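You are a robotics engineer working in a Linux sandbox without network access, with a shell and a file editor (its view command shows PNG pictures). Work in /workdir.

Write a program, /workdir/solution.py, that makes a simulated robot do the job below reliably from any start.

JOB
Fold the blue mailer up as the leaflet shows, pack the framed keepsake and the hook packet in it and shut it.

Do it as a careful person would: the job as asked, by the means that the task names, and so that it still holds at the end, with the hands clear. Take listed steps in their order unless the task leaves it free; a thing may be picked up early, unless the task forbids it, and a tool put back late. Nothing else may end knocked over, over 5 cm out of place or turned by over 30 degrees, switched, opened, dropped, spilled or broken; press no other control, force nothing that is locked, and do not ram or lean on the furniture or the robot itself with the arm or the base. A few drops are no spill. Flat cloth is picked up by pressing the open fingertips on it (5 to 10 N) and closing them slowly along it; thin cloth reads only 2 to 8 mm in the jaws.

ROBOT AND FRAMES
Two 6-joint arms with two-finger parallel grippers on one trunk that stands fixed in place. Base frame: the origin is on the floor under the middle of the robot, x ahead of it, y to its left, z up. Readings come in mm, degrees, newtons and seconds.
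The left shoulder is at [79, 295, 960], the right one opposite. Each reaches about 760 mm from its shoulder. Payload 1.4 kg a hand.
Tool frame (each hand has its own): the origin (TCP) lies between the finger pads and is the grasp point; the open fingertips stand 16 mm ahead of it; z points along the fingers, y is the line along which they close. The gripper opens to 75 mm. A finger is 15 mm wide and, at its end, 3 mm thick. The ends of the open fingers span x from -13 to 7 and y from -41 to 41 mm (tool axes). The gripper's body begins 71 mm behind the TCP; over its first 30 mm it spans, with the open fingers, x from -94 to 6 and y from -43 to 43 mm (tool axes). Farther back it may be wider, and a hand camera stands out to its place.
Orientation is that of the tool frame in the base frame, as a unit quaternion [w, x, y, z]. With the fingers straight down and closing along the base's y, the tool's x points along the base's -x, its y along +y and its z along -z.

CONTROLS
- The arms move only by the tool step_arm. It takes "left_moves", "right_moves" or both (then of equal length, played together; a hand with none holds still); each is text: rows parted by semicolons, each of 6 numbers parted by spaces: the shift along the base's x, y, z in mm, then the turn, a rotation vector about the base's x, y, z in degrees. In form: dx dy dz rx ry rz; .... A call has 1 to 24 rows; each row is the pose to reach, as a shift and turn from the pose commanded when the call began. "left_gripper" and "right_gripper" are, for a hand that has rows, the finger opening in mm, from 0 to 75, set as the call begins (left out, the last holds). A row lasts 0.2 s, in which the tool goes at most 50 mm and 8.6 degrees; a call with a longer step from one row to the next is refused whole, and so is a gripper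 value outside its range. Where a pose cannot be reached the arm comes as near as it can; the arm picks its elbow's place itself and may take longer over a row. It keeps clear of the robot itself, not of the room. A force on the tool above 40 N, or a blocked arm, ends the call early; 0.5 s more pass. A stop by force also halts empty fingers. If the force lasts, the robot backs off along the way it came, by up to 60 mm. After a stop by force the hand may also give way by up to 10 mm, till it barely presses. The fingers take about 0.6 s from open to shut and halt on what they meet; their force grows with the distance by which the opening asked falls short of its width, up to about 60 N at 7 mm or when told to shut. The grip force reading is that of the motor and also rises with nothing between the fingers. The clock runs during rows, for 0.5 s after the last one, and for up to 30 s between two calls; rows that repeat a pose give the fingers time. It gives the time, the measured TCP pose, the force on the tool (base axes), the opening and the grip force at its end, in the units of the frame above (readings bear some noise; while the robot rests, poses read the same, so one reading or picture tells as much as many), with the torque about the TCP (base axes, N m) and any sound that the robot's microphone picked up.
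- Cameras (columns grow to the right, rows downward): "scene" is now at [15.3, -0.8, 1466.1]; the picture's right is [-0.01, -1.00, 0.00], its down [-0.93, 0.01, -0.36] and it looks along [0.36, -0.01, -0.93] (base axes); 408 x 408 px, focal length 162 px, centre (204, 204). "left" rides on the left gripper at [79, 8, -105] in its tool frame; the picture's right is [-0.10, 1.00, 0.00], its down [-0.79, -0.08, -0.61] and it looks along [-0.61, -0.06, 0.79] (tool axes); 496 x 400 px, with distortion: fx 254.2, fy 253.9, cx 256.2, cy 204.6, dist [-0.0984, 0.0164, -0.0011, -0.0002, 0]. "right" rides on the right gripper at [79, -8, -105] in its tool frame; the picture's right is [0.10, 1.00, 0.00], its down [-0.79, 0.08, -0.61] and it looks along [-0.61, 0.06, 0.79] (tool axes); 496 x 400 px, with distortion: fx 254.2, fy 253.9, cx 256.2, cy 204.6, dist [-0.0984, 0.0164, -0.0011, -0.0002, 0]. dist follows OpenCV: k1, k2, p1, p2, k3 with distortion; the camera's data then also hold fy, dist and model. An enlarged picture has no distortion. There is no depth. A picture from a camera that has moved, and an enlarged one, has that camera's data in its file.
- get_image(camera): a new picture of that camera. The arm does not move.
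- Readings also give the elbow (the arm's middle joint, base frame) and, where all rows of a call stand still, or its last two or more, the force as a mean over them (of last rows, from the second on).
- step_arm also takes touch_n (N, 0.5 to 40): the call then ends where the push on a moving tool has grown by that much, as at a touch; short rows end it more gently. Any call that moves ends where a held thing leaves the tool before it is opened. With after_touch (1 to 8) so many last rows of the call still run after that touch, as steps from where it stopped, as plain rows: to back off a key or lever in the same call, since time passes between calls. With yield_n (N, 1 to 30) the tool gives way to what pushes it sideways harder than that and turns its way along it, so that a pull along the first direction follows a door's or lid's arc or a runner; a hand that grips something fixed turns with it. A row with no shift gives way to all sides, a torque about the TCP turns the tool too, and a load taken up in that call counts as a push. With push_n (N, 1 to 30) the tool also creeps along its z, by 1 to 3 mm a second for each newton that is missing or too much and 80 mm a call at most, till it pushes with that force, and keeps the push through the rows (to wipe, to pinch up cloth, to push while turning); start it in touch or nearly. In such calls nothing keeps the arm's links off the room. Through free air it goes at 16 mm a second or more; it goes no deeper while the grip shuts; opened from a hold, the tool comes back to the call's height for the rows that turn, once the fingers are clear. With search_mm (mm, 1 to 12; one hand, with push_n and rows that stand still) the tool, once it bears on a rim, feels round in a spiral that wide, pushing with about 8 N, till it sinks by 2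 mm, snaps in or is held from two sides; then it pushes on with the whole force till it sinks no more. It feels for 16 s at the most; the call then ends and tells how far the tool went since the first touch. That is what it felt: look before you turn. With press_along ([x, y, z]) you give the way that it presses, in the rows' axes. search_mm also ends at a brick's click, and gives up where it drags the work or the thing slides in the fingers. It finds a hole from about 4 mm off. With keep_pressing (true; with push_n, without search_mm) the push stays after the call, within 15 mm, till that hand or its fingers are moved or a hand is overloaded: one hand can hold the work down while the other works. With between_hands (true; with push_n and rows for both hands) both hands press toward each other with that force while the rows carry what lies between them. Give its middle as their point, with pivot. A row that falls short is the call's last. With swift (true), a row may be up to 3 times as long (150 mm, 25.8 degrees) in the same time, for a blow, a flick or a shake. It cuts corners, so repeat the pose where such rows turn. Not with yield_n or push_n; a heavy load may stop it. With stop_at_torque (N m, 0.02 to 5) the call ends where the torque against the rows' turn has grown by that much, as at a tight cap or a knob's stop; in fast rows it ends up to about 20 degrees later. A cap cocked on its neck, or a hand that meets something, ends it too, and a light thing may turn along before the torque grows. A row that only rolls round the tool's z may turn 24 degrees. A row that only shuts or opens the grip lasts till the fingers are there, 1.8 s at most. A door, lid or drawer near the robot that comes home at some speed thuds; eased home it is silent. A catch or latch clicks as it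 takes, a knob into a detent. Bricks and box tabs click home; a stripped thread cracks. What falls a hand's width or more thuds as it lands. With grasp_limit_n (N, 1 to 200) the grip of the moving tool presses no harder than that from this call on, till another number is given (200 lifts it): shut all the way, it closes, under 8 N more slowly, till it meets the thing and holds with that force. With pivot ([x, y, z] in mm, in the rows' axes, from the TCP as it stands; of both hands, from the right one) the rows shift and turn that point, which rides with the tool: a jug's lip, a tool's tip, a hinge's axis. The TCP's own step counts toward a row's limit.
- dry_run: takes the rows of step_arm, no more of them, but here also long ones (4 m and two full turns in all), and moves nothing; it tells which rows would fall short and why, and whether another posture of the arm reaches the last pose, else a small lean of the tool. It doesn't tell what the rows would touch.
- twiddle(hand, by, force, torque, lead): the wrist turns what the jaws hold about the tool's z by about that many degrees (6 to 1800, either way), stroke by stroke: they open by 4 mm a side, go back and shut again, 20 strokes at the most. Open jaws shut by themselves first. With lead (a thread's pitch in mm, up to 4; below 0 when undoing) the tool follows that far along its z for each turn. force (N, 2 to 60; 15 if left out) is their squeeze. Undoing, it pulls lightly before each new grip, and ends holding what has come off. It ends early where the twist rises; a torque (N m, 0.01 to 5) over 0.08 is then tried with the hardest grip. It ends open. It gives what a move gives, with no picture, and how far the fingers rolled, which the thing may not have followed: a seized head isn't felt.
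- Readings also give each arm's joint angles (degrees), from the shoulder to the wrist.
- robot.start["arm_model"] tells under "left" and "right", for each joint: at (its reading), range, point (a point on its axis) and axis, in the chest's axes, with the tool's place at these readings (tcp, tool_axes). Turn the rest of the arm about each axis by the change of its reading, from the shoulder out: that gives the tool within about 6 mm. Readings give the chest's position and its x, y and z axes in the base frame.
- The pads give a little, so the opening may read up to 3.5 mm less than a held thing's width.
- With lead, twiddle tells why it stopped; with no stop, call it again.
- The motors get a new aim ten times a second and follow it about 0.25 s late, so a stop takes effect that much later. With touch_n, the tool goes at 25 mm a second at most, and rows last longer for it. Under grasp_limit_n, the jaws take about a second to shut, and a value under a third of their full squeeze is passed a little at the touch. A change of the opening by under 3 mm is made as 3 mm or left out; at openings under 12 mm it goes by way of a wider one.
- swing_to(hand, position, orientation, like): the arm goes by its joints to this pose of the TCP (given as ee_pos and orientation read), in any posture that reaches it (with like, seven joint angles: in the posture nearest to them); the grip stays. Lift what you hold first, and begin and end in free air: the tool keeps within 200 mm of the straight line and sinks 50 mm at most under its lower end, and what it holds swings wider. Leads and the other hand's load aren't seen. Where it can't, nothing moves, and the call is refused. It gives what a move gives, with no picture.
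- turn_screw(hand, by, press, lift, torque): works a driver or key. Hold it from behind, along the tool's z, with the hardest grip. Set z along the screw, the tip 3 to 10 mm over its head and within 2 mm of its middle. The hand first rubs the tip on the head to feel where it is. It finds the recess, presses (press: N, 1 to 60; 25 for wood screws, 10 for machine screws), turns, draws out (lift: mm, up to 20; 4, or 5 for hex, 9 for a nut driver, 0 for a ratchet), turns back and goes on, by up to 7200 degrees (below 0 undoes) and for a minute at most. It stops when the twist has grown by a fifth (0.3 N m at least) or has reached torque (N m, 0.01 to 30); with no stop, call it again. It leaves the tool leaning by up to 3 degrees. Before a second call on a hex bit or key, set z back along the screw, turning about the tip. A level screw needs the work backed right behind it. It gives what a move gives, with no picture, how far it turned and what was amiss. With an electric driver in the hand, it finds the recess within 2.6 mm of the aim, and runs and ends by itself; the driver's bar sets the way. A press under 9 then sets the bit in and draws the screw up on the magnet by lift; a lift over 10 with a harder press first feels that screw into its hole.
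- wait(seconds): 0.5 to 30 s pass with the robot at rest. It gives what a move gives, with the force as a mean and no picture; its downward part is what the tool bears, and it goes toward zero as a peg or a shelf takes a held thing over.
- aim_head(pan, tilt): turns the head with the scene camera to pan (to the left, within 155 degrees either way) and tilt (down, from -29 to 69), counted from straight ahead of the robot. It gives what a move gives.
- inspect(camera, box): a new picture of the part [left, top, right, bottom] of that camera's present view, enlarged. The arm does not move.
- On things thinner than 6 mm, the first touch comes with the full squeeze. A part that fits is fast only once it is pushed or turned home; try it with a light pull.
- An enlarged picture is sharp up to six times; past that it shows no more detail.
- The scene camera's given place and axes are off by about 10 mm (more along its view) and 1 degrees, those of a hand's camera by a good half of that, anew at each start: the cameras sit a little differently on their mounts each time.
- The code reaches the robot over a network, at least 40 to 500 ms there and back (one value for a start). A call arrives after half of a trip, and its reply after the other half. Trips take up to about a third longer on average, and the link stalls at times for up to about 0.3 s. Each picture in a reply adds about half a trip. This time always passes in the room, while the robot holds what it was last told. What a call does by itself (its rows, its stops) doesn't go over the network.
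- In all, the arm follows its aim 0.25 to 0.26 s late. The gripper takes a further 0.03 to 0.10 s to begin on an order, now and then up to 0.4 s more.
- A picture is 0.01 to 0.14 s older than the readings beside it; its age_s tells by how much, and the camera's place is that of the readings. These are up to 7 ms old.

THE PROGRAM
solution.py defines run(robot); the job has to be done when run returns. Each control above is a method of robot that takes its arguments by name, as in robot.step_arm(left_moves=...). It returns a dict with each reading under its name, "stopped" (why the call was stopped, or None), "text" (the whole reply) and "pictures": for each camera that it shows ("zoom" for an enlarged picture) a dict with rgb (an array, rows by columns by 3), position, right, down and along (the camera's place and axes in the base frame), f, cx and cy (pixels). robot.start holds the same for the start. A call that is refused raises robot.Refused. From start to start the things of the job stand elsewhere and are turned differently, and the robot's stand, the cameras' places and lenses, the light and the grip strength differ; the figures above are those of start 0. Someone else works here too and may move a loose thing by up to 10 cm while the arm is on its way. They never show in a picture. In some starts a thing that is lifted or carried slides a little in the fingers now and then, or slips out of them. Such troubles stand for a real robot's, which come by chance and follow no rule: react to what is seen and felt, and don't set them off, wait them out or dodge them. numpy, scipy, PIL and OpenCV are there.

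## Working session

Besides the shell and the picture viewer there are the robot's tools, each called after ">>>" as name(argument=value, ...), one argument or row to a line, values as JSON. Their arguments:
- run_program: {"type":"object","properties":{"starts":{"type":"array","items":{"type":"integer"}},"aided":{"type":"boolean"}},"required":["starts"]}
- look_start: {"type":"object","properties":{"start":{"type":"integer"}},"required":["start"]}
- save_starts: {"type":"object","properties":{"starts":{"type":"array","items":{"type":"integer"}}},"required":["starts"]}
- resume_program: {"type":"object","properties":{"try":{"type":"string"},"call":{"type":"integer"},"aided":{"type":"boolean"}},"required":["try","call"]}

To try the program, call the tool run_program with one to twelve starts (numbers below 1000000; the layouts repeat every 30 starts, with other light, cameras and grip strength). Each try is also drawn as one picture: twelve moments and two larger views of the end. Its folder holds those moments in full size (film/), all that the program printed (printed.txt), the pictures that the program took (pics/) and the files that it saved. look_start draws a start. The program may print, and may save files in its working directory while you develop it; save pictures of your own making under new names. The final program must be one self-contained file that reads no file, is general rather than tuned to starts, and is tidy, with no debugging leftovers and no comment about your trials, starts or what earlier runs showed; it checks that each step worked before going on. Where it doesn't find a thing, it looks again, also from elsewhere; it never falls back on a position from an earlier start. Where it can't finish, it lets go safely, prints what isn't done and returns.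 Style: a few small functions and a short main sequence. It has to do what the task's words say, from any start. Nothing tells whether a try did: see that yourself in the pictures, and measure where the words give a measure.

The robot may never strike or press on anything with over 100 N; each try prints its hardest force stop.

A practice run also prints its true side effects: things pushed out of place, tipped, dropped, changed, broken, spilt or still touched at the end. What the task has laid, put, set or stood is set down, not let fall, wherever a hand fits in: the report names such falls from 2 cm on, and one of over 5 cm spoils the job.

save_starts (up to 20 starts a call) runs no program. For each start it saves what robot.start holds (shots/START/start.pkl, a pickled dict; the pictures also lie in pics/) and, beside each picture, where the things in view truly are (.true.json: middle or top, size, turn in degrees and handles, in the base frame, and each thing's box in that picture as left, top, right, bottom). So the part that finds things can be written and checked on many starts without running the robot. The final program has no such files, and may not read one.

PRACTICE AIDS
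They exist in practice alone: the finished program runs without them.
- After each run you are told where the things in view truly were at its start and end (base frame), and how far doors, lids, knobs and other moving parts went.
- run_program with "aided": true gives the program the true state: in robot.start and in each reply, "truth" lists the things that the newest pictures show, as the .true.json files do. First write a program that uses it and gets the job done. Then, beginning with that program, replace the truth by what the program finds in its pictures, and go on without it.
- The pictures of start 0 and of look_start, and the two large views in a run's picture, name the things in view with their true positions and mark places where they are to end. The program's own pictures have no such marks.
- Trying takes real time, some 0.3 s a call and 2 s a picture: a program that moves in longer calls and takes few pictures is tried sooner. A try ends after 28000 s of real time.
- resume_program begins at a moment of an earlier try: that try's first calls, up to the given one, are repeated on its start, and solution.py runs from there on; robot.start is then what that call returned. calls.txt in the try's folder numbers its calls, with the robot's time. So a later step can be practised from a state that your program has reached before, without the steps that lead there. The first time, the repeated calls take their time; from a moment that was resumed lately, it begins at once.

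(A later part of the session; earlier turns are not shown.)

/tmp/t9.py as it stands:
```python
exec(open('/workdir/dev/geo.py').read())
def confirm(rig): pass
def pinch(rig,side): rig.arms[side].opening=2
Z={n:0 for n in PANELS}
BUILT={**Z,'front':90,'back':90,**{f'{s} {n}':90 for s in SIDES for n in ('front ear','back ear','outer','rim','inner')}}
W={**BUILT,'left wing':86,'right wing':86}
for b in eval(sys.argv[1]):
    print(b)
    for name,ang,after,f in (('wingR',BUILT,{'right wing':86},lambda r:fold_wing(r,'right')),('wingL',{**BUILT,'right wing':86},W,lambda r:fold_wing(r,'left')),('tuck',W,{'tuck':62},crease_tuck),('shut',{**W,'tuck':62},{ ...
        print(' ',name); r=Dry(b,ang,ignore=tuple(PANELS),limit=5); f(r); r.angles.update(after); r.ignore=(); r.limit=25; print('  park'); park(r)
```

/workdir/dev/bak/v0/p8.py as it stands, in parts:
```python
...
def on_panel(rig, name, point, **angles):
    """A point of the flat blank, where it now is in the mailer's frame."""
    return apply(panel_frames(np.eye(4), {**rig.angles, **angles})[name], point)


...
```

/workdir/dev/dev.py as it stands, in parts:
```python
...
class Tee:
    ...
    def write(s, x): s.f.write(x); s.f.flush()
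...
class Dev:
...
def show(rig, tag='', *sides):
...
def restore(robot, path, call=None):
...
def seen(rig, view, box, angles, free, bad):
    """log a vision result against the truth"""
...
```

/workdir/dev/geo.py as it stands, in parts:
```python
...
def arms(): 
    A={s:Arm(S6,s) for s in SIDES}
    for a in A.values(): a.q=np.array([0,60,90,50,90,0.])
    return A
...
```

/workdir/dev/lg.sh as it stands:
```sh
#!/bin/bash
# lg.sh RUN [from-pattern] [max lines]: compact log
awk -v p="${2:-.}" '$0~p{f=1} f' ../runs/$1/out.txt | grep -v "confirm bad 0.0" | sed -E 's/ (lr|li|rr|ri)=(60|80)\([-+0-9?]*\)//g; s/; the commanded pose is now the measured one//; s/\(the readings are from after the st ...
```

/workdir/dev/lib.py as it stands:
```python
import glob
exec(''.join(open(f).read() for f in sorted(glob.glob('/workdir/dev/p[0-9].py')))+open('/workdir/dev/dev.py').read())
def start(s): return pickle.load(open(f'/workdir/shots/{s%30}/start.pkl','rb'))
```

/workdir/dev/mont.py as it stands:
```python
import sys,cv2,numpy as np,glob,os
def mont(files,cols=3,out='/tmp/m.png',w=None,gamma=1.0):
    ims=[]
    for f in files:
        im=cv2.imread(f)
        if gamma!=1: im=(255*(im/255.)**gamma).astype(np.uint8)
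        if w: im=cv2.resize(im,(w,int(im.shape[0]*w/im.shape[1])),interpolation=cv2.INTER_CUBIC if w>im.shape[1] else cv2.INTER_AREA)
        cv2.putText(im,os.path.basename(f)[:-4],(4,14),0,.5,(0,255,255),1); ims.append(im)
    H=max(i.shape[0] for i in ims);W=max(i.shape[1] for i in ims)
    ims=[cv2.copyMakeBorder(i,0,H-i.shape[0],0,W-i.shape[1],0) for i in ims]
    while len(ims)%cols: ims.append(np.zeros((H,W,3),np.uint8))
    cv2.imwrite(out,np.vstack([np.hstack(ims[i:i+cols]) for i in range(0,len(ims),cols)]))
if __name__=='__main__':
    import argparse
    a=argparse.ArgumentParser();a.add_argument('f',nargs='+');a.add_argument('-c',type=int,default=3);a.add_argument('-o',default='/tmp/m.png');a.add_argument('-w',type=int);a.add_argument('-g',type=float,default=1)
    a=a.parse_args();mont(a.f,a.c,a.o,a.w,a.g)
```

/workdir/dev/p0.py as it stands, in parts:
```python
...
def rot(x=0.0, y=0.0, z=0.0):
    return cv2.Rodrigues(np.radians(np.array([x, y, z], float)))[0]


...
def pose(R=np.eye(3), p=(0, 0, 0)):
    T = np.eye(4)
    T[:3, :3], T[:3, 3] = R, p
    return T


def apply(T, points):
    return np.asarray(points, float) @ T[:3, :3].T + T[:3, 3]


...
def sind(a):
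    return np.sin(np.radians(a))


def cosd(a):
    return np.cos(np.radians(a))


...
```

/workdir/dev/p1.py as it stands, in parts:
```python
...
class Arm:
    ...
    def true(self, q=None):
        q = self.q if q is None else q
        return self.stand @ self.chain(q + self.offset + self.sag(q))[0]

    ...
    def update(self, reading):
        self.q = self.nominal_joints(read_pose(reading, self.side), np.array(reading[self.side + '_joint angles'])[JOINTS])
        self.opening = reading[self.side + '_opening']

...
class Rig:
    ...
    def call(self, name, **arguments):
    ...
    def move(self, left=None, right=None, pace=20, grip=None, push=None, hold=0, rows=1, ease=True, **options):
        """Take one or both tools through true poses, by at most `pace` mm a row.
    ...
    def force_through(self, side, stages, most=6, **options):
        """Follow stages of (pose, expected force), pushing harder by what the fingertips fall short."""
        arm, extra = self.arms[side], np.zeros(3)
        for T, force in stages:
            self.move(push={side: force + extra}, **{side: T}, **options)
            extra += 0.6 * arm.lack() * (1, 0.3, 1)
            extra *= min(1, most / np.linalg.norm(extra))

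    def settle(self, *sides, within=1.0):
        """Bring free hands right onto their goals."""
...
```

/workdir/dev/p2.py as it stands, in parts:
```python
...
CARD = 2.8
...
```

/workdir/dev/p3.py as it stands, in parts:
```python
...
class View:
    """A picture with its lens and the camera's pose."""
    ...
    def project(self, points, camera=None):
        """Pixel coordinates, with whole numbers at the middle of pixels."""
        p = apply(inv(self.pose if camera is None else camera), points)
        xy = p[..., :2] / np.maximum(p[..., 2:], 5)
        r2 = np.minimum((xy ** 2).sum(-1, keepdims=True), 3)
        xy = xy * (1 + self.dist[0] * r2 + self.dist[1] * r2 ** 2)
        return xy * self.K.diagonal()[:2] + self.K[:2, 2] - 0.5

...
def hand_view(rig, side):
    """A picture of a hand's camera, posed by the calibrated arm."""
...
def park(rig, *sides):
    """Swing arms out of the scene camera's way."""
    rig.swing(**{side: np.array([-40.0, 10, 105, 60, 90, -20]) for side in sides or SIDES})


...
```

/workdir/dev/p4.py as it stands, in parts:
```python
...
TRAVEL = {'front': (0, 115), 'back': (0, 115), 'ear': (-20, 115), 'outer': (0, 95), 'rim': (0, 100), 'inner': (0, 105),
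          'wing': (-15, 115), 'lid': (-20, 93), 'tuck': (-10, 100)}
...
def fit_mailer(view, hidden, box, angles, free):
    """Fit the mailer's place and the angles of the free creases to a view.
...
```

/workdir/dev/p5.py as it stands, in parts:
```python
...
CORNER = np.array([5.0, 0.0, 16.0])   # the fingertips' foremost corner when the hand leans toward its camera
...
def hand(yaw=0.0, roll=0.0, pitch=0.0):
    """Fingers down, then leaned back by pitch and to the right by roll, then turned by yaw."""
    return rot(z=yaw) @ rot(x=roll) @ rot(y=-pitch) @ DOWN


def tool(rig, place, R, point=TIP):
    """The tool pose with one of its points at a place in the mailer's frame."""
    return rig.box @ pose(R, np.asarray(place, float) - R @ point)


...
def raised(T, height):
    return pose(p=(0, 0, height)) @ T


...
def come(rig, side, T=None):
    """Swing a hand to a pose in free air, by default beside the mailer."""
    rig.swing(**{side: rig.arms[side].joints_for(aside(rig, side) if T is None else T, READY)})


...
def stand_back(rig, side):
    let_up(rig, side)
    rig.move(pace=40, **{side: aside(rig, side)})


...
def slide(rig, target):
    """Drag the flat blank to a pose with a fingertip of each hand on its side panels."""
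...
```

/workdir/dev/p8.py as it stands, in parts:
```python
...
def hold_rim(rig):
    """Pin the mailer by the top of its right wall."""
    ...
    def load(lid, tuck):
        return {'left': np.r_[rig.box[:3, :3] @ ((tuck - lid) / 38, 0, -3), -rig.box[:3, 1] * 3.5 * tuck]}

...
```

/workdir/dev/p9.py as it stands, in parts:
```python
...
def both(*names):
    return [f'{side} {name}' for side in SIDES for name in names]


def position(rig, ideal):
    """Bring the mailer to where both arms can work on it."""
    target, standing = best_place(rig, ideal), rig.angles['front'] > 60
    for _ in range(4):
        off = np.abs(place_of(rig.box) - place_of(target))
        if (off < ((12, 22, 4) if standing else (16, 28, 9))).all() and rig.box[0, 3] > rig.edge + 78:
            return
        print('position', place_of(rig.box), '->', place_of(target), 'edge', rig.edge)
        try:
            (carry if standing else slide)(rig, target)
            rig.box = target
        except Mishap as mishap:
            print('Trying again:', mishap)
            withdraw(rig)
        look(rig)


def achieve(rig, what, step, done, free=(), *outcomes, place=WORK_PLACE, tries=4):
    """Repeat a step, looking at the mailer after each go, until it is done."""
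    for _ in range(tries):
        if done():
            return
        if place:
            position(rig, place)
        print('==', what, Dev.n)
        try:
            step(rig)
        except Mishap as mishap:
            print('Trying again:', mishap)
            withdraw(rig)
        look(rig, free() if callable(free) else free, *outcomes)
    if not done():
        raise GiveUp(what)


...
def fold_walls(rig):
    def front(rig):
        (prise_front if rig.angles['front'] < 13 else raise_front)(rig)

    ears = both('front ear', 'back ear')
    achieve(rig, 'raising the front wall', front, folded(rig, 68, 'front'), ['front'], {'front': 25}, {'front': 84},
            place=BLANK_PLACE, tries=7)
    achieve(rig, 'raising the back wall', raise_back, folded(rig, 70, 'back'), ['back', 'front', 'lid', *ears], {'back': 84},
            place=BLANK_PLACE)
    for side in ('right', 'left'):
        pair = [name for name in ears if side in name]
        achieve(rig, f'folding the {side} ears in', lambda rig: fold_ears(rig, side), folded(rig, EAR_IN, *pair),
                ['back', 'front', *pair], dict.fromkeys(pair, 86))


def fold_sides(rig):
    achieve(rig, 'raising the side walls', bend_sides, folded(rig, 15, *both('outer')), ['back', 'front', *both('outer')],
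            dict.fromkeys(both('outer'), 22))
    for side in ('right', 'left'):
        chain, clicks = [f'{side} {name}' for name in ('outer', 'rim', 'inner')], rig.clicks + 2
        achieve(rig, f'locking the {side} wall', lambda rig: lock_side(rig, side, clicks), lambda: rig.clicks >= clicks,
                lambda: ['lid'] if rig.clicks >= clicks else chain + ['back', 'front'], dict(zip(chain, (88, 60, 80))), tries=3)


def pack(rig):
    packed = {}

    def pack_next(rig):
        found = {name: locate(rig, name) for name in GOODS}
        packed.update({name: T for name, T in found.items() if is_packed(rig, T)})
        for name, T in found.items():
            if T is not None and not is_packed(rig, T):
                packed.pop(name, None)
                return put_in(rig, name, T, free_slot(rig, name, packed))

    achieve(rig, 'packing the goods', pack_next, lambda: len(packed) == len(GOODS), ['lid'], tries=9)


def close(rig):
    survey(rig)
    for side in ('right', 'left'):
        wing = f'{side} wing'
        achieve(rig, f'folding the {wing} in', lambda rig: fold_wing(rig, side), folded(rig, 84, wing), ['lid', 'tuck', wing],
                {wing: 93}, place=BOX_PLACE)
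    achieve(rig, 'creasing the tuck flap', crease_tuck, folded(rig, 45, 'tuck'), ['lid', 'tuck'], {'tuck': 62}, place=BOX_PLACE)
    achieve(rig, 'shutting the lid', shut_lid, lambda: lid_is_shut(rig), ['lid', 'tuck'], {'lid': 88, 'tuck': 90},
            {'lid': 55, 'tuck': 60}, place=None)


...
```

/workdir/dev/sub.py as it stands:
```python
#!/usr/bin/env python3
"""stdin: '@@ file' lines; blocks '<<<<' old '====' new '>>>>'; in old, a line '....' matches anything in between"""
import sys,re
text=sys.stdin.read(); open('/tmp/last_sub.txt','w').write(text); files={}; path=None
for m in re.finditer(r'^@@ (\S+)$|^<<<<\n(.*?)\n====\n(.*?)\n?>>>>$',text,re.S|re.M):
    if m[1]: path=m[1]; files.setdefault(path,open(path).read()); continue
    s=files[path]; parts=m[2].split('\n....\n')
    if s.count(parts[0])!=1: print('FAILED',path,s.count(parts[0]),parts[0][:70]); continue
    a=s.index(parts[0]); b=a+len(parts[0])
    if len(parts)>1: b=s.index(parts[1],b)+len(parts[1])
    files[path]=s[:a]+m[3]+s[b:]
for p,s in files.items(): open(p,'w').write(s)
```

```bash
cd /workdir/dev; R=../runs/043_start71; python3 mont.py $R/v562.png $R/v598.png $R/v601.png $R/v642.png -c 4 -w 400; ./lg.sh 043_start71 "shutting the lid 527" 70 260 | sed -E 's/ F\[[^]]*\]//g; s/ \| r \[.*//; s/ [lr](fe|be|o)=[0-9?]*//g' | awk '/shutting/{n++} n<=2' | grep -E "p\[|look" | cut -c1-130 | grep -v "o56$"
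```

```text
#537 . | d(-3 3 0) L=7 T=77 | l [38.3 -0.1 185.1] e[0.3 0.7 1.8] o56 p[0 0 -1]
#538 . | d(-3 3 0) L=16 T=96 | l [20.9 0.3 165.8] e[6. 1.1 2.8] o56 p[1 0 -3]
#539 . | d(-3 3 0) L=30 T=105 | l [1.3 0.5 141.5] e[-0.8 1.3 -1.1] o56 p[2 0 -4]
#540 . | d(-3 3 0) L=39 T=115 | l [-3.7 1.3 124.9] e[0.3 2.1 -1.] o56 p[4 0 -5]
#541 . | d(-3 3 0) L=31 T=129 | l [4.1 -3.6 113.] e[12.8 -2.8 0.1] o56 p[5 0 -5]
#542 . | d(-3 3 0) T=132 | l [5.6 -5.4 104.] e[19.4 -4.6 3.3] o56 p[2 0 -5]
#543 . | d(-3 3 0) L=37 | l [0.7 -5. 97.9] e[18.5 -4.2 5.3] o56 p[1 0 -5]
#544 . | d(-3 3 0) L=44 | l [-3.8 -4.8 90.7] e[18.3 -4. 6.4] o56 p[0 0 -4]
#545 . | d(-3 3 0) L=50 | l [-7.3 -4.6 84.3] e[18. -3.8 7.3] o56 p[-2 0 -4]
#546 . | d(-4 4 1) | l [-8.6 -4.4 83.4] e[17.5 -3.6 7.8] o56 p[-2 0 -3]
#547 . | d(-5 4 1) L=46 T=126 | l [-9.9 -1.9 86.] e[19. -1.1 10.9] o62 p[-1 0 -6]
#548 . | d(-5 4 1) L=43 T=114 | l [-12. -1.5 87.9] e[24.2 -0.7 12.9] o75 p[-1 0 -6]
#549 . | d(-5 4 1) T=118 | l [-8.3 -2.1 84.3] e[28.8 -1.3 14.6] o75 p[0 0 -7]
#550 . | d(-5 4 1) L=46 T=126 | l [-5. -2.7 77.] e[32.3 -1.9 10.4] o75 p[-2 0 -12]
#551 . | d(-5 4 1) L=59 T=129 | l [-8.6 -2.4 71.8] e[28.7 -1.6 7.4] o75 p[-2 0 -15]
#552 pressed | d(-5 4 1) | l [-8.5 -2.4 71.7] e[28.8 -1.6 7.3] o75 p[-2 0 -15]
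#562 look bad 0.006 at [387 65 7] moved [-10. 6.3 6.1] err [0.9 -3.7 -0.1] | L=40(+6?) T=73(-6)
#574 . | d(-1 4 0) | l [-14.6 1.6 144.2] e[-5.7 2.4 -2.3] o56 p[-1 0 -1]
#575 . | d(-1 4 0) T=85 | l [-12.1 2.3 139.9] e[-5.3 3.1 -2.] o56 p[0 0 -1]
#576 . | d(-1 4 0) T=102 | l [-1.7 2. 136.6] e[1.2 2.8 -0.] o56 p[2 0 -2]
#577 . | d(-1 4 0) L=40 T=116 | l [-2. 1.6 123.2] e[2. 2.4 -2.8] o56 p[4 0 -3]
#578 . | d(-1 4 0) L=45 T=122 | l [-3.3 1.5 115.] e[5.5 2.3 2.1] o56 p[4 0 -2]
#579 . | d(-1 4 0) L=50 | l [-8.8 -0.3 102.7] e[5. 0.5 2.] o56 p[2 0 -4]
#580 . | d(-1 4 0) L=56 | l [-12.8 -0.1 95.] e[5. 0.7 2.4] o56 p[2 0 -4]
#581 . | d(-1 4 0) L=63 | l [-17. -0.3 85.6] e[5.1 0.5 1.3] o56 p[2 0 -4]
#582 . | d(-1 4 0) L=68 | l [-19.5 -0.3 78.4] e[5.8 0.5 1.4] o56 p[2 0 -4]
#583 . | d(-1 4 0) | l [-20.9 -0.3 76.9] e[5.2 0.5 1.4] o56 p[1 0 -3]
#584 . | d(-1 4 0) L=71 T=115 | l [-23.8 1.3 74.3] e[5.1 2.1 -0.8] o61 p[-1 0 -6]
#585 . | d(-1 4 0) L=81 T=97 | l [-30.6 1.9 69.5] e[5.6 2.7 -5.5] o75 p[-1 0 -6]
#586 . | d(-1 4 0) L=88 T=92 | l [-30.9 2. 64.6] e[6.2 2.7 -5.2] o75 p[0 0 -7]
#587 . | d(-1 4 0) L=91 T=89 | l [-31.1 1.8 63.2] e[6.2 2.6 -3.4] o75 p[-1 0 -8]
#588 . | d(-1 4 0) | l [-32.4 0.6 62.6] e[4.9 1.4 -1.8] o75 p[-1 0 -11]
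#589 pressed | d(-1 4 0) | l [-32.3 0.7 62.5] e[5. 1.5 -1.9] o75 p[-1 0 -11]
#598 look bad 0.008 at [387 65 7] moved [0.1 0.5 0.1] err [1.2 -3.2 -0.1] | L=66(-25?) T=10(-79?)
#601 look bad 0.000 at [383 62 5] moved [-5.2 -2.8 -1.8] err [-4. -6. -2.] | L=58(-33) T=10(-79)
```

View /tmp/m.png

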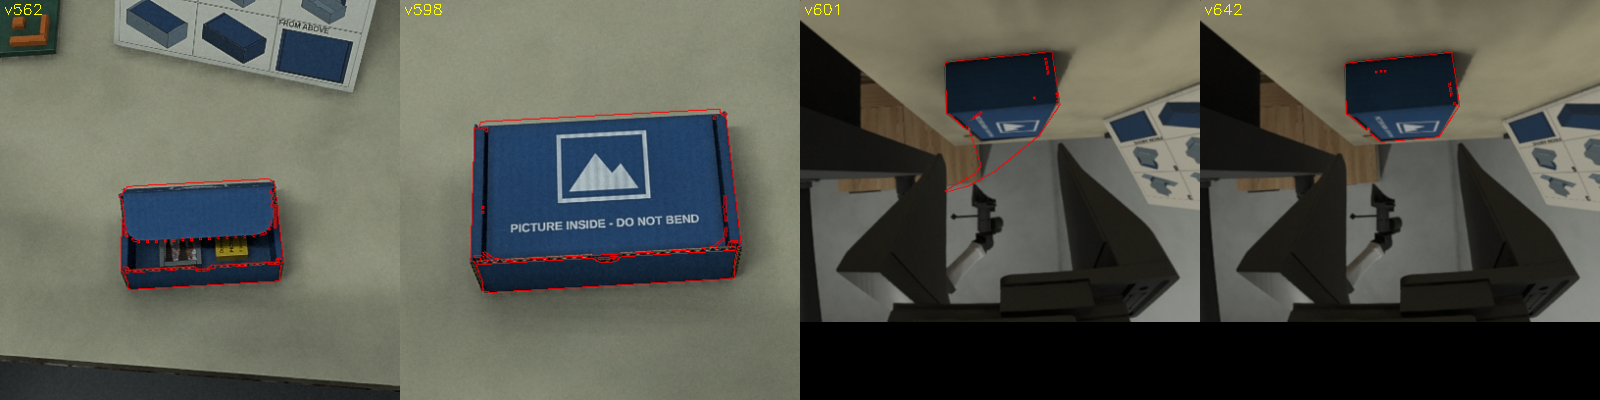

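```bash
cd /workdir/dev; ./sub.py <<'EOF'
@@ p4.py
<<<<
    ranges = [np.clip(angles[name] + np.array([-50, 50]), *TRAVEL[name.split()[-1]]) for name in free]
    limits = np.array([(-150, 150), (-150, 150), (-90, 90)] + ranges, float).T
====
    limits = np.array([(-150, 150), (-150, 150), (-90, 90), *free.values()], float).T
>>>>
<<<<
def draw_mailer(view, box, angles):
====
def creases(*names):
    """name -> the range of angles in which that crease is sought."""
    return {name: TRAVEL[name.split()[-1]] for name in names}


def draw_mailer(view, box, angles):
>>>>
<<<<
          'wing': (-15, 115), 'lid': (-20, 93), 'tuck': (-10, 100)}
====
          'wing': (-15, 115), 'lid': (-20, 30), 'tuck': (-10, 100)}
>>>>
<<<<
def look(rig, free=(), *outcomes, hands_away=True):
====
def look(rig, free, *outcomes, hands_away=True):
>>>>
<<<<
rig.box, rig.angles, ())
====
rig.box, rig.angles, {})
>>>>
@@ p8.py
<<<<
look(rig, hands_away=False)
====
look(rig, {}, hands_away=False)
>>>>
<<<<
def shut_lid(rig):
....
    return angles['lid'] > 84
====
def shut_lid(rig):
    """Push the lid over by its tuck flap, squeeze the flap in behind the front wall, then press the lid home."""
    def inward(angle):
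        return rig.box[:3, :3] @ (-cosd(angle), 0, -sind(angle))

    def at(tip, lean, finger):
        return tool(rig, tip, rot(y=-lean) @ hand(-90, 0, 15), CORNER + (0, finger, 0))

    def on_lid(lid):
        return on_panel(rig, 'lid', (242.5 - far, 5, -CARD / 2), lid=lid)

    def moment(angle, rest):
        return SPRING * min(angle - rest, 0.34 * angle + 8.6)

    def astride(lid, tuck, opening=None):
        """One fingertip on the flap and, unless an opening is given, the other on the lid; neither has to slide."""
        lid, tuck = max(lid, first), max(tuck, rest)
        tip = on_panel(rig, 'tuck', (242.5 + near, 5, -CARD / 2), lid=lid, tuck=tuck)
        across, on_tuck = on_lid(lid) - tip, moment(tuck, rest) / near
        lower = inward(lid + tuck - 90) / (120 * sind(tuck)) if opening else inward(lid) / (120 - far)
        force = on_tuck * inward(lid + tuck) + (moment(lid, first) - on_tuck * (near + 120 * cosd(tuck))) * lower
        opening = opening or np.linalg.norm(across)
        return at(tip, max(np.degrees(np.arctan2(across[2], across[0])), -3), -opening / 2), opening, force

    def press(lid, opening, lean, force):
        return at(on_lid(lid), lean, opening / 2), opening, force * inward(lid)

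    def go(*stages):
        for T, opening, force in stages:
            rig.move(left=T, grip={'left': opening}, push={'left': force}, pace=8)

    rest, first, near, far = rig.angles['tuck'], rig.angles['lid'], 32, 38
    tucked = first > 70
    start, opening, _ = press(first, 75, 0, 0) if tucked else astride(first, rest, 60)
    rig.move(grip={'left': opening}, grasp_limit_n=200)
    come(rig, 'left', pose(p=rig.box[:3, :3] @ (-60, 110, 55)) @ start)
    hold_rim(rig)
    rig.move(left=[pose(p=rig.box[:3, :3] @ (-40, 40, 50)) @ start, raised(start, 30), raised(start, 9)])
    rig.settle('left', within=2)
    if not tucked:
        rig.force_through('left', [astride(*stage, 60)[::2] for stage in ((12, 70), (25, 77), (38, 84), (50, 90))], most=2, pace=8)
        go(*[astride(*stage) for stage in ((51, 93), (53, 102), (55, 111), (58, 119), (66, 119), (74, 117))])
        go(press(76, 48, 28, 4), press(79, 58, 16, 4), press(83, 75, 6, 4))
    go(press(88, 75, 2, 6), press(92, 75, 0, 9), press(94, 75, 0, 13))
    rig.call('wait', seconds=15); show(rig, 'pressed', 'left')
    stand_back(rig, 'left')
    stand_back(rig, 'right')
    rig.call('wait', seconds=10)


def lid_is_shut(rig):
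    """From above a lid that is ajar looks shut, so see it from the side with the left hand's camera."""
    if rig.angles['lid'] < 60:
        return False
    come(rig, 'left', tool(rig, (0, 195, 135), hand(-90, 0, 56)))
    rig.call('wait', seconds=0.5)
    view = hand_view(rig, 'left')
    fingers = np.zeros(view.rgb.shape[:2], np.uint8)
    fingers[int(view.project(apply(rig.arms['left'].true(), (7, 38, 16)))[1]) - 6:] = 1
    box, angles, bad = fit_mailer(view, fingers, rig.box, rig.angles, {'lid': (30, 93)}); seen(rig, view, box, angles, ['lid'], bad)
    rig.angles['lid'] = angles['lid']
    park(rig, 'left')
    return angles['lid'] > 86
>>>>
<<<<
# ---------------------------------------------------------------- shutting

====
# ---------------------------------------------------------------- shutting

SPRING = 4.0   # N mm per degree of the lid's and the tuck flap's creases


>>>>
EOF
python3 - <<'EOF'
s=open('/workdir/dev/p9.py').read()
for a,b in [("look(rig)\n","look(rig, {})\n"),("done, free=(), *","done, free, *"),("['front'], {'front': 25}","creases('front'), {'front': 25}"),
("['back', 'front', 'lid', *ears]","creases('back', 'front', 'lid', *ears)"),("['back', 'front', *pair]","creases('back', 'front', *pair)"),
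("['back', 'front', *both('outer')]","creases('back', 'front', *both('outer'))"),("['lid'] if rig.clicks >= clicks else chain + ['back', 'front']","creases('lid') if rig.clicks >= clicks else creases('back', 'front', *chain)"),
("['lid'], tries=9","creases('lid'), tries=9"),("['lid', 'tuck', wing]","creases('lid', 'tuck', wing)"),("['lid', 'tuck'], {'tuck': 62}","creases('lid', 'tuck'), {'tuck': 62}"),
("['lid', 'tuck'], {'lid': 88, 'tuck': 90}","{'lid': (-10, 92), 'tuck': (50, 95)}, {'lid': 90, 'tuck': 90}"),("{'lid': 55, 'tuck': 60}","{'lid': 48, 'tuck': 70}")]:
    assert a in s,a
    s=s.replace(a,b)
open('/workdir/dev/p9.py','w').write(s)
EOF
cat > /tmp/v1.py <<'EOF'
exec(open('/workdir/dev/lib.py').read())
for f in ('043_start71/v598','043_start71/v562','042_start71/v667','042_start71/v595'):
    d=pickle.load(open('/workdir/runs/'+f+'.pkl','rb')); v=View.__new__(View); v.__dict__.update(d[0]); hid=np.zeros(v.rgb.shape[:2],np.uint8)
    for g in ({'lid':90,'tuck':90},{'lid':48,'tuck':70}):
        b,a,bad=fit_mailer(v,hid,d[3],{**d[4],**g},{'lid':(-10,92),'tuck':(50,95)}); print(f,g,'->',round(a['lid']),round(a['tuck']),'%.3f'%bad,'true',d[6]['lid'],d[6]['tuck'])
EOF
python3 /tmp/v1.py; python3 /tmp/t9.py "[(400,60,0),(445,130,0)]" 2>&1 | awk '/wingR/{f=0} /shut$|^\(/{f=1} f' | grep -v "park" | cut -c1-150
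cat > e42.py <<'EOF'
def main(robot):
    rig=restore(robot,'043_start71',527); Dev.trace=('left',)
    rig.box=rig.box@pose(p=(SHIFT,0,0)); hr=hold_rim
    globals()['confirm']=lambda rig:None
    shut_lid(rig); Dev.trace=(); look(rig,{'lid': (-10, 92), 'tuck': (50, 95)}, {'lid': 90, 'tuck': 90},{'lid': 48, 'tuck': 70}); print(lid_is_shut(rig)); show(rig)
EOF
```

```text
043_start71/v598 {'lid': 90, 'tuck': 90} -> 90 90 0.017 true 90.8 88.8
043_start71/v598 {'lid': 48, 'tuck': 70} -> 47 52 0.023 true 90.8 88.8
043_start71/v562 {'lid': 90, 'tuck': 90} -> 41 84 0.005 true 34.8 78.5
043_start71/v562 {'lid': 48, 'tuck': 70} -> 40 73 0.005 true 34.8 78.5
042_start71/v667 {'lid': 90, 'tuck': 90} -> 90 90 0.002 true 82.7 96.2
042_start71/v667 {'lid': 48, 'tuck': 70} -> 83 84 0.000 true 82.7 96.2
042_start71/v595 {'lid': 90, 'tuck': 90} -> 22 74 0.003 true 16.9 74.1
042_start71/v595 {'lid': 48, 'tuck': 70} -> 22 74 0.003 true 16.9 74.1
(400, 60, 0)
  shut
  shut_lid:7 miss 0mm 5deg  [ 30  47  39  85  76 -59]
  force_through:11  l.body-T -10 
  go:12  l.body-T -6 
  go:13  l.body-T 2 
  side
(445, 130, 0)
  shut
  shut_lid:7 miss 0mm 8deg  [ 20  48  38  85  75 -69]
  force_through:8 miss 0mm 4deg  [ 21  45  48  83  75 -68]
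  force_through:11  l.body-T -10 
  go:12  l.body-T -6 
  go:13  l.body-T 2 
  side
```

```bash
cd /workdir/dev; ls; wc -l p*.py dev.py; cat e42.py; cat mk.sh
```

```text
bak
base.py
cal.py
cal2.py
cal3.py
dev.py
e1.py
e10.py
e11.py
e12.py
e13.py
e14.py
e15.py
e16.py
e17.py
e18.py
e19.py
e2.py
e20.py
e21.py
e22.py
e23.py
e24.py
e25.py
e3.py
e30.py
e31.py
e4.py
e40.py
e41.py
e42.py
e5.py
e6.py
e7.py
e8.py
e9.py
fr.py
geo.py
kin.py
last
last.sh
lg.sh
lib.py
mk.sh
model.py
mont.py
p0.py
p1.py
p2.py
p3.py
p4.py
p5.py
p6.py
p7.py
p8.py
p9.py
plan.py
search.py
sub.py
  102 p0.py
  254 p1.py
   69 p2.py
  215 p3.py
  203 p4.py
  108 p5.py
  136 p6.py
  117 p7.py
  294 p8.py
  122 p9.py
   20 plan.py
  112 dev.py
 1752 total
def main(robot):
    rig=restore(robot,'043_start71',527); Dev.trace=('left',)
    rig.box=rig.box@pose(p=(SHIFT,0,0)); hr=hold_rim
    globals()['confirm']=lambda rig:None
    shut_lid(rig); Dev.trace=(); look(rig,{'lid': (-10, 92), 'tuck': (50, 95)}, {'lid': 90, 'tuck': 90},{'lid': 48, 'tuck': 70}); print(lid_is_shut(rig)); show(rig)
#!/bin/bash
cd /workdir/dev; cat p[0-9].py dev.py "$@" > ../solution.py; python3 -m py_compile ../solution.py
```

```bash
cd /workdir/dev; cat p0.py p1.py p2.py
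```

```text
"""Fold the blue roll-end mailer, pack the keepsake and the hook packet, and shut the lid.

Lengths are in mm, angles in degrees, forces in N.  The mailer's own frame has its origin on the table under the middle
of the floor panel, u (x) toward the lid and v (y) to the left.
"""
import re

import cv2
import numpy as np
from scipy import ndimage, stats
from scipy.optimize import least_squares, minimize
from scipy.spatial.transform import Rotation

TABLE = 740.0
SIDES = {'left': 1, 'right': -1}
DOWN = np.diag([-1.0, 1.0, -1.0])
TIP = np.array([-1.0, 0.0, 16.0])


class GiveUp(Exception):
    """The job cannot be finished."""


class Mishap(Exception):
    """A step went wrong and has to be begun again."""


# ---------------------------------------------------------------- geometry

def rot(x=0.0, y=0.0, z=0.0):
    return cv2.Rodrigues(np.radians(np.array([x, y, z], float)))[0]


def turn_of(R):
    return Rotation.from_matrix(R).as_rotvec(degrees=True)


def pose(R=np.eye(3), p=(0, 0, 0)):
    T = np.eye(4)
    T[:3, :3], T[:3, 3] = R, p
    return T


def apply(T, points):
    return np.asarray(points, float) @ T[:3, :3].T + T[:3, 3]


def inv(T):
    return pose(T[:3, :3].T, -T[:3, :3].T @ T[:3, 3])


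def about(point, axis, angle):
    R = rot(*np.multiply(axis, angle))
    return pose(R, point - R @ point)


def flat_pose(x, y, yaw):
    return pose(rot(z=yaw), (x, y, TABLE))


def place_of(T):
    """x, y and yaw of a pose."""
    return np.r_[T[:2, 3], np.degrees(np.arctan2(T[1, 0], T[0, 0]))]


def nudge(x):
    """A small pose change from three shifts and three turns."""
    return pose(rot(*x[3:6]), x[:3])


def square(R):
    U, _, V = np.linalg.svd(R)
    return U @ V


def unit(v):
    return np.asarray(v, float) / np.linalg.norm(v)


def sind(a):
    return np.sin(np.radians(a))


def cosd(a):
    return np.cos(np.radians(a))


def between(A, B, t):
    """The tool pose a share t of the way from A to B, with the fingertips on a straight line."""
    R = rot(*turn_of(B[:3, :3] @ A[:3, :3].T) * t) @ A[:3, :3]
    return pose(R, (1 - t) * apply(A, TIP) + t * apply(B, TIP) - R @ TIP)


def gap(A, B):
    """Distance of the fingertips and angle between two tool poses."""
    return np.linalg.norm(apply(A, TIP) - apply(B, TIP)), np.linalg.norm(turn_of(A[:3, :3] @ B[:3, :3].T))


def read_pose(reading, side):
    w, x, y, z = reading[side + '_orientation']
    return pose(Rotation.from_quat([x, y, z, w]).as_matrix(), reading[side + '_ee_pos'])


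# ---------------------------------------------------------------- arms

JOINTS = [0, 1, 3, 4, 5, 6]
LINK_KG = np.array([0, 1.47, 0.98, 0.47, 0.4, 0.7])
SAG = np.array([0, 0.075, 0.05, 0.2, 0.15, 0])            # degrees per N m of weight
PLAY = np.array([0, 0, 0, 0.12, 0.08, 0.2])               # degrees, taken up by the weight
STIFFNESS = np.array([1.4, 1.4, 1.4, 0.19, 0.19, 0.19])   # N m per degree
FRICTION = np.array([0.36, 0.2, 0.78, 0.7, 0.72, 0.65])   # degrees by which a moving joint trails
DRAG = np.array([0, 0.11, 0, 0, 0, 0])                    # and more of them per N m of weight
DROOP = np.array([0, -0.2, -0.1, 0, 0, 0])
SLOWNESS = np.array([0, 0, 0, 0.6, 0.6, 0.6])             # rows by which a joint lags behind the others
EASING = (1.25, 0.7, 0.35, 0.12, 0)                       # rows' worth of way that is left as a move slows down


class Arm:
    """Kinematics of one arm: as the motors report it, and as calibrated."""

    def __init__(self, start, side):
        model = start['arm_model'][side]
        chest = pose(square(np.array(start['chest axes']).T), start['chest position'])
        self.side = side
        self.zero = np.array(model['at'])[JOINTS]
        self.low, self.high = np.array(model['range'])[JOINTS].T
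        self.points = apply(chest, np.array(model['point'])[JOINTS])
        self.axes = np.array([chest[:3, :3] @ unit(model['axis'][j]) for j in JOINTS])
        self.tool = chest @ pose(square(np.array(model['tool_axes']).T), model['tcp'])
        self.offset, self.stand, self.mount = np.zeros(6), np.eye(4), np.eye(4)
        self.heading, self.surplus = np.zeros(6), np.zeros(6)
        self.q, self.command, self.goal, self.push = self.zero, self.tool, self.tool, np.zeros(6)
        self.opening = start[side + '_opening']

    def chain(self, q):
        """Nominal tool pose, and a point on and the direction of each joint axis."""
        T, points, axes = np.eye(4), [], []
        for point, axis, angle in zip(self.points, self.axes, q - self.zero):
            points.append(apply(T, point))
            axes.append(T[:3, :3] @ axis)
            T = T @ about(point, axis, angle)
        return T @ self.tool, np.array(points), np.array(axes)

    def weight(self, q):
        """The torque of the arm's own weight on each joint."""
        T, p, axes = self.chain(q)
        centres = np.array([p[0], (p[1] + p[2]) / 2, (p[2] + p[3]) / 2, p[4], p[5], apply(T, (-40, 0, -85))])
        lever = np.array([LINK_KG[j:] @ (centres[j:] - p[j]) for j in range(6)])
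        return (axes * np.cross(lever, (0, 0, -9.81e-3))).sum(1)

    def sag(self, q):
        torque = self.weight(q)
        return SAG * torque + PLAY * np.tanh(torque / [0.03, 0.03, 0.03, 0.03, 0.03, 0.002])

    def true(self, q=None):
        q = self.q if q is None else q
        return self.stand @ self.chain(q + self.offset + self.sag(q))[0]

    def jacobian(self, q):
        """Nominal tool pose; fingertip shift (mm) and tool turn (degrees) per degree of each joint."""
        T, points, axes = self.chain(q)
        return T, np.vstack([np.radians(np.cross(axes, apply(T, TIP) - points)).T, axes.T])

    def nominal_joints(self, T, q, shift=0.0, margin=0.0):
        """Joint angles for a pose.  Out of reach, the fingertips keep their place and the orientation gives way."""
        low, high = self.low + margin, self.high - margin
        low[2] += 3 * margin
        weight = np.array([1, 1, 1, 0.15, 0.15, 0.15])
        q = np.clip(q, low, high)
        for _ in range(60):
            A, J = self.jacobian(q + shift)
            error = weight * np.r_[apply(T, TIP) - apply(A, TIP), turn_of(T[:3, :3] @ A[:3, :3].T)]
            J = weight[:, None] * J
            for _ in range(3):
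                step = np.linalg.solve(J.T @ J + (2e-4 + 3e-3 * np.linalg.norm(error)) * np.eye(6), J.T @ error)
                stuck = ((q <= low) & (step < 0)) | ((q >= high) & (step > 0))
                if not stuck.any():
                    break
                J[:, stuck] = 0
            size = np.abs(step).max()
            q = np.clip(q + step * min(1, 15 / (size + 1e-9)), low, high)
            if size < 0.01:
                break
        return q

    def joints_for(self, T, q=None):
        """Motor angles that put the true tool at T."""
        q = self.q if q is None else q
        for _ in range(2):
            q = self.nominal_joints(inv(self.stand) @ T, q, self.offset + self.sag(q), margin=3.0)
        return q

    def update(self, reading):
        self.q = self.nominal_joints(read_pose(reading, self.side), np.array(reading[self.side + '_joint angles'])[JOINTS])
        self.opening = reading[self.side + '_opening']

    def lead(self, q):
        """Degrees by which each joint's command has to run ahead against its friction."""
        return self.heading * (FRICTION + DRAG * np.abs(self.weight(q))) + DROOP + self.surplus

    def make_up(self):
        """Add to the lead, for a short way, what the free arm has fallen short of its goal."""
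        miss = self.joints_for(self.goal) - self.q
        self.surplus = np.clip(self.surplus + 0.8 * miss * (miss * self.heading > 0), -1.2, 1.2)

    def lack(self):
        """The further force at the fingertips that would bring them to their goal."""
        J = self.jacobian(self.q)[1][:3]
        softness = np.degrees(J / STIFFNESS @ J.T) / 1000
        return np.linalg.solve(softness + 0.3 * np.eye(3), apply(self.goal, TIP) - apply(self.true(), TIP))

    def commands(self, path, push):
        """Poses to command so that the soft, sticky joints follow the path, with a force and moment at the fingertips."""
        joints, out = [self.q], []
        for T in path:
            joints.append(self.joints_for(T, joints[-1]))
        last = self.q
        for q, ahead, force in zip(joints[1:], joints[2:] + joints[-1:], push):
            give = self.jacobian(q)[1].T @ np.r_[np.degrees(force[:3]), force[3:]] / 1000 * (1 / STIFFNESS + SAG)
            moving = np.abs(q - last) > 0.08
            self.surplus *= np.where(moving, (np.sign(q - last) == self.heading) * np.exp(-np.abs(q - last) / 6), 1)
            self.heading, last = np.where(moving, np.sign(q - last), self.heading), np.where(moving, q, last)
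            q = q + give + self.lead(q) + SLOWNESS * (ahead - q)
            out.append(self.chain(np.clip(q, self.low + 0.3, self.high - 0.3))[0])
        return out


class Rig:
    """The robot: both arms, the cameras and what is known of the mailer."""

    def __init__(self, robot):
        self.robot = robot
        self.reading = robot.start
        self.arms = {side: Arm(robot.start, side) for side in SIDES}
        for arm in self.arms.values():
            arm.update(robot.start)
            arm.command = arm.goal = read_pose(robot.start, arm.side)
        self.whole, self.head_fix = None, np.eye(4)   # the scene camera's full view and the correction of its pose
        self.edge, self.room = None, None             # the table's front edge and the map of free room on it
        self.box, self.angles = None, dict.fromkeys(PANELS, 0.0)
        self.clicks = 0

    def call(self, name, **arguments):
        reply = getattr(self.robot, name)(**arguments)
        if 'left_ee_pos' in reply:
            self.reading = reply
            self.clicks += reply['text'].count('click')
            for arm in self.arms.values():
                arm.update(reply)
        return reply

    def send(self, commands, carrying=False, **options):
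        """Play commanded poses, split into rows of a length that is allowed."""
        rows = {side: [] for side in commands}
        last = {side: self.arms[side].command for side in commands}
        for step in zip(*commands.values()):
            step = dict(zip(commands, step))
            sizes = [max(np.linalg.norm(T[:3, 3] - last[s][:3, 3]) / 44, gap(T, last[s])[1] / 8) for s, T in step.items()]
            count = int(max(sizes)) + 1
            for side, T in step.items():
                rows[side] += [between(last[side], T, (i + 1) / count) for i in range(count)]
            last = step
        done, count = 0, len(rows[side])
        while done < count:
            for side, poses in rows.items():
                arm, poses = self.arms[side], poses[done:done + 24]
                moves = [np.r_[T[:3, 3] - arm.command[:3, 3], turn_of(T[:3, :3] @ arm.command[:3, :3].T)] for T in poses]
                options[side + '_moves'] = '; '.join(' '.join('%.3f' % x for x in move) for move in moves)
                arm.command = poses[-1]
            reply = self.call('step_arm', **options)
            if reply['stopped'] or 'out of reach' in reply['text']:
                row = re.search(r'row (\d+).*left the tool', reply['stopped'] or '')
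                go_on = bool(row) and not carrying
                self.recover(SIDES if reply['stopped'] else rows, rows, go_on)
                if not go_on:
                    return False
                rest = {side: poses[min(done + int(row[1]), count - 1):] for side, poses in rows.items()}
                return self.send(rest, **{key: value for key, value in options.items() if not key.endswith('_moves')})
            done += 24
        return True

    def recover(self, sides, moving, go_on):
        """After a stop, make the places where the hands rest their commanded poses, and renew any pressure."""
        pressing = {side: self.arms[side].command for side in sides if side not in moving and self.arms[side].push.any()}
        for side in sides:
            arm = self.arms[side]
            arm.command = read_pose(self.reading, side)
            if side in moving and not go_on:
                arm.goal, arm.push = arm.true(), np.zeros(6)
            try:
                self.call('swing_to', hand=side, position=self.reading[side + '_ee_pos'],
                          orientation=self.reading[side + '_orientation'], like=self.reading[side + '_joint angles'])
            except self.robot.Refused:
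                pass
        if pressing:
            self.send({side: [between(self.arms[side].command, T, t) for t in np.linspace(0.1, 1, 10)]
                       for side, T in pressing.items()}, carrying=True)

    def move(self, left=None, right=None, pace=20, grip=None, push=None, hold=0, rows=1, ease=True, **options):
        """Take one or both tools through true poses, by at most `pace` mm a row.

        grip and push map a side to its finger opening and to the force that it is to exert.
        """
        ways = {side: way if isinstance(way, list) else [way]
                for side, way in (('left', left), ('right', right)) if way is not None}
        for side, opening in (grip or {}).items():
            options[side + '_gripper'] = opening
            ways.setdefault(side, [self.arms[side].goal])
        legs = max(len(way) for way in ways.values())
        ways = {side: [self.arms[side].goal] + way + way[-1:] * (legs - len(way)) for side, way in ways.items()}
        counts = [int(max(max(d / pace, a / pace * 5) for d, a in (gap(w[i], w[i + 1]) for w in ways.values()))) + 1
                  for i in range(legs)]
        counts[-1] += max(0, rows - sum(counts))
        shares = [np.arange(1, n + 1) / n for n in counts]
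        if ease:
            shares[-1] = np.r_[shares[-1][:-2], [1 - rest / counts[-1] for rest in EASING if rest < counts[-1]]]
        commands = {}
        for side, way in ways.items():
            arm = self.arms[side]
            path = [between(way[i], way[i + 1], t) for i in range(legs) for t in shares[i]]
            force = np.r_[(push or {}).get(side, ()), np.zeros(6)][:6]
            commands[side] = arm.commands(path, np.linspace(np.r_[arm.push, 0, 0, 0][:6], force, len(path) + 1)[1:])
            commands[side] += commands[side][-1:] * hold
            arm.goal, arm.push = way[-1], force
        return self.send(commands, **options)

    def force_through(self, side, stages, most=6, **options):
        """Follow stages of (pose, expected force), pushing harder by what the fingertips fall short."""
        arm, extra = self.arms[side], np.zeros(3)
        for T, force in stages:
            self.move(push={side: force + extra}, **{side: T}, **options)
            extra += 0.6 * arm.lack() * (1, 0.3, 1)
            extra *= min(1, most / np.linalg.norm(extra))

    def settle(self, *sides, within=1.0):
        """Bring free hands right onto their goals."""
        self.call('wait', seconds=0.5)
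        for _ in range(3):
            off = {side: arm.goal for side in sides for arm in [self.arms[side]] if gap(arm.true(), arm.goal)[0] > within}
            if not off:
                return
            for side in off:
                self.arms[side].make_up()
            self.move(hold=2, **off)

    def swing(self, **targets):
        """Go to joint angles in free air."""
        count = int(max(np.abs(q - self.arms[side].q).max() for side, q in targets.items()) / 7) + 1
        commands = {}
        for side, q in targets.items():
            arm = self.arms[side]
            arm.heading, arm.surplus = np.sign(q - arm.q), np.zeros(6)
            commands[side] = [arm.chain(arm.q + (q - arm.q) * (i + 1) / count + arm.lead(q))[0] for i in range(count)]
            arm.goal = arm.true(q)
        return self.send(commands)


# ---------------------------------------------------------------- the mailer

CARD = 2.8


def mirrored(half):
    """Close an outline given for the left half of the blank."""
    return half + [(u, -v) for u, v in reversed(half)]


def blank_panels():
    """name -> (parent panel, point on the crease, crease axis, outline in the flat blank)."""
    notch = [(-121.5 + 10.5 * cosd(a), 10.5 * sind(a)) for a in (15, 45, 90)]
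    corner = [(276.5 + 20 * sind(a), 67 + 20 * cosd(a)) for a in (0, 30, 60, 90)]
    panels = {'floor': (None, (0, 0), (0, 0), mirrored([(-61.5, 103.2), (61.5, 103.2)])),
              'front': ('floor', (-61.5, 0), (0, 1), mirrored(notch + [(-121.5, 100), (-61.5, 100)])),
              'back': ('floor', (61.5, 0), (0, -1), mirrored([(61.5, 100), (122.5, 100)])),
              'lid': ('back', (122.5, 0), (0, -1), mirrored([(122.5, 92), (242.5, 92)])),
              'tuck': ('lid', (242.5, 0), (0, -1), mirrored([(242.5, 87)] + corner))}
    ear = [(64, 100), (64, 152), (68.5, 157), (103.5, 157), (118, 131), (119.5, 100)]
    wing = [(124.5, 92), (126, 101), (134, 114), (147, 126), (175, 143.5), (217, 143.5), (235.5, 92)]
    paired = {'front ear': ('front', 100, [(-u, v) for u, v in ear]),
              'back ear': ('back', 100, ear),
              'outer': ('floor', 103.2, [(-62, 103.2), (-62, 164.3), (62, 164.3), (62, 103.2)]),
              'rim': ('outer', 164.3, [(-58, 164.3), (-58, 171), (58, 171), (58, 164.3)]),
              'inner': ('rim', 171, [(-58, 171), (-55, 229.8), (55, 229.8), (58, 171)]),
              'wing': ('lid', 92, wing)}
    for side, s in SIDES.items():
        for name, (parent, at, outline) in paired.items():
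            parent = f'{side} {parent}' if parent in paired else parent
            panels[f'{side} {name}'] = (parent, (0, s * at), (s, 0), [(u, s * v) for u, v in outline])
    return panels


PANELS = blank_panels()
SLOTS = [[(t * u, s * v) for u, v in ((19, 94.5), (45, 94.5), (45, 99), (19, 99))] for s in (1, -1) for t in (1, -1)]


def panel_frames(box, angles):
    """name -> transform from flat-blank coordinates (z = 0 in the middle of the card) to the base frame."""
    frames = {}
    for name, (parent, at, axis, _) in PANELS.items():
        if parent is None:
            frames[name] = box @ pose(p=(0, 0, CARD / 2))
        else:
            frames[name] = frames[parent] @ about(np.array([*at, 0.0]), (*axis, 0), angles.get(name, 0))
    return frames


def mailer_corners(box, angles):
    return np.vstack([apply(frame, [(u, v, 0) for u, v in PANELS[name][3]]) for name, frame in panel_frames(box, angles).items()])


def blank_mask(per_mm, reach=340, yaw=0):
    """The flat blank drawn from above, rows along x and columns along y, the floor panel in the middle."""
    mask = np.zeros((int(2 * reach * per_mm),) * 2, np.uint8)
    for outline, value in [(panel[3], 1) for panel in PANELS.values()] + [(slot, 0) for slot in SLOTS]:
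        points = (np.array(outline) @ rot(z=yaw)[:2, :2].T + reach) * per_mm
        cv2.fillPoly(mask, [np.round(points[:, ::-1] * 16).astype(np.int32)], value, shift=4)
    return mask


def outline_field():
    """A function that gives the signed distance of points from the flat blank's outline."""
    mask = blank_mask(4)
    field = ((ndimage.distance_transform_edt(1 - mask) - ndimage.distance_transform_edt(mask)) / 4 + 0.12).astype(np.float32)
    return lambda p: ndimage.map_coordinates(field, (p[:, :2].T + 340) * 4, order=1, mode='nearest', output=float)
```

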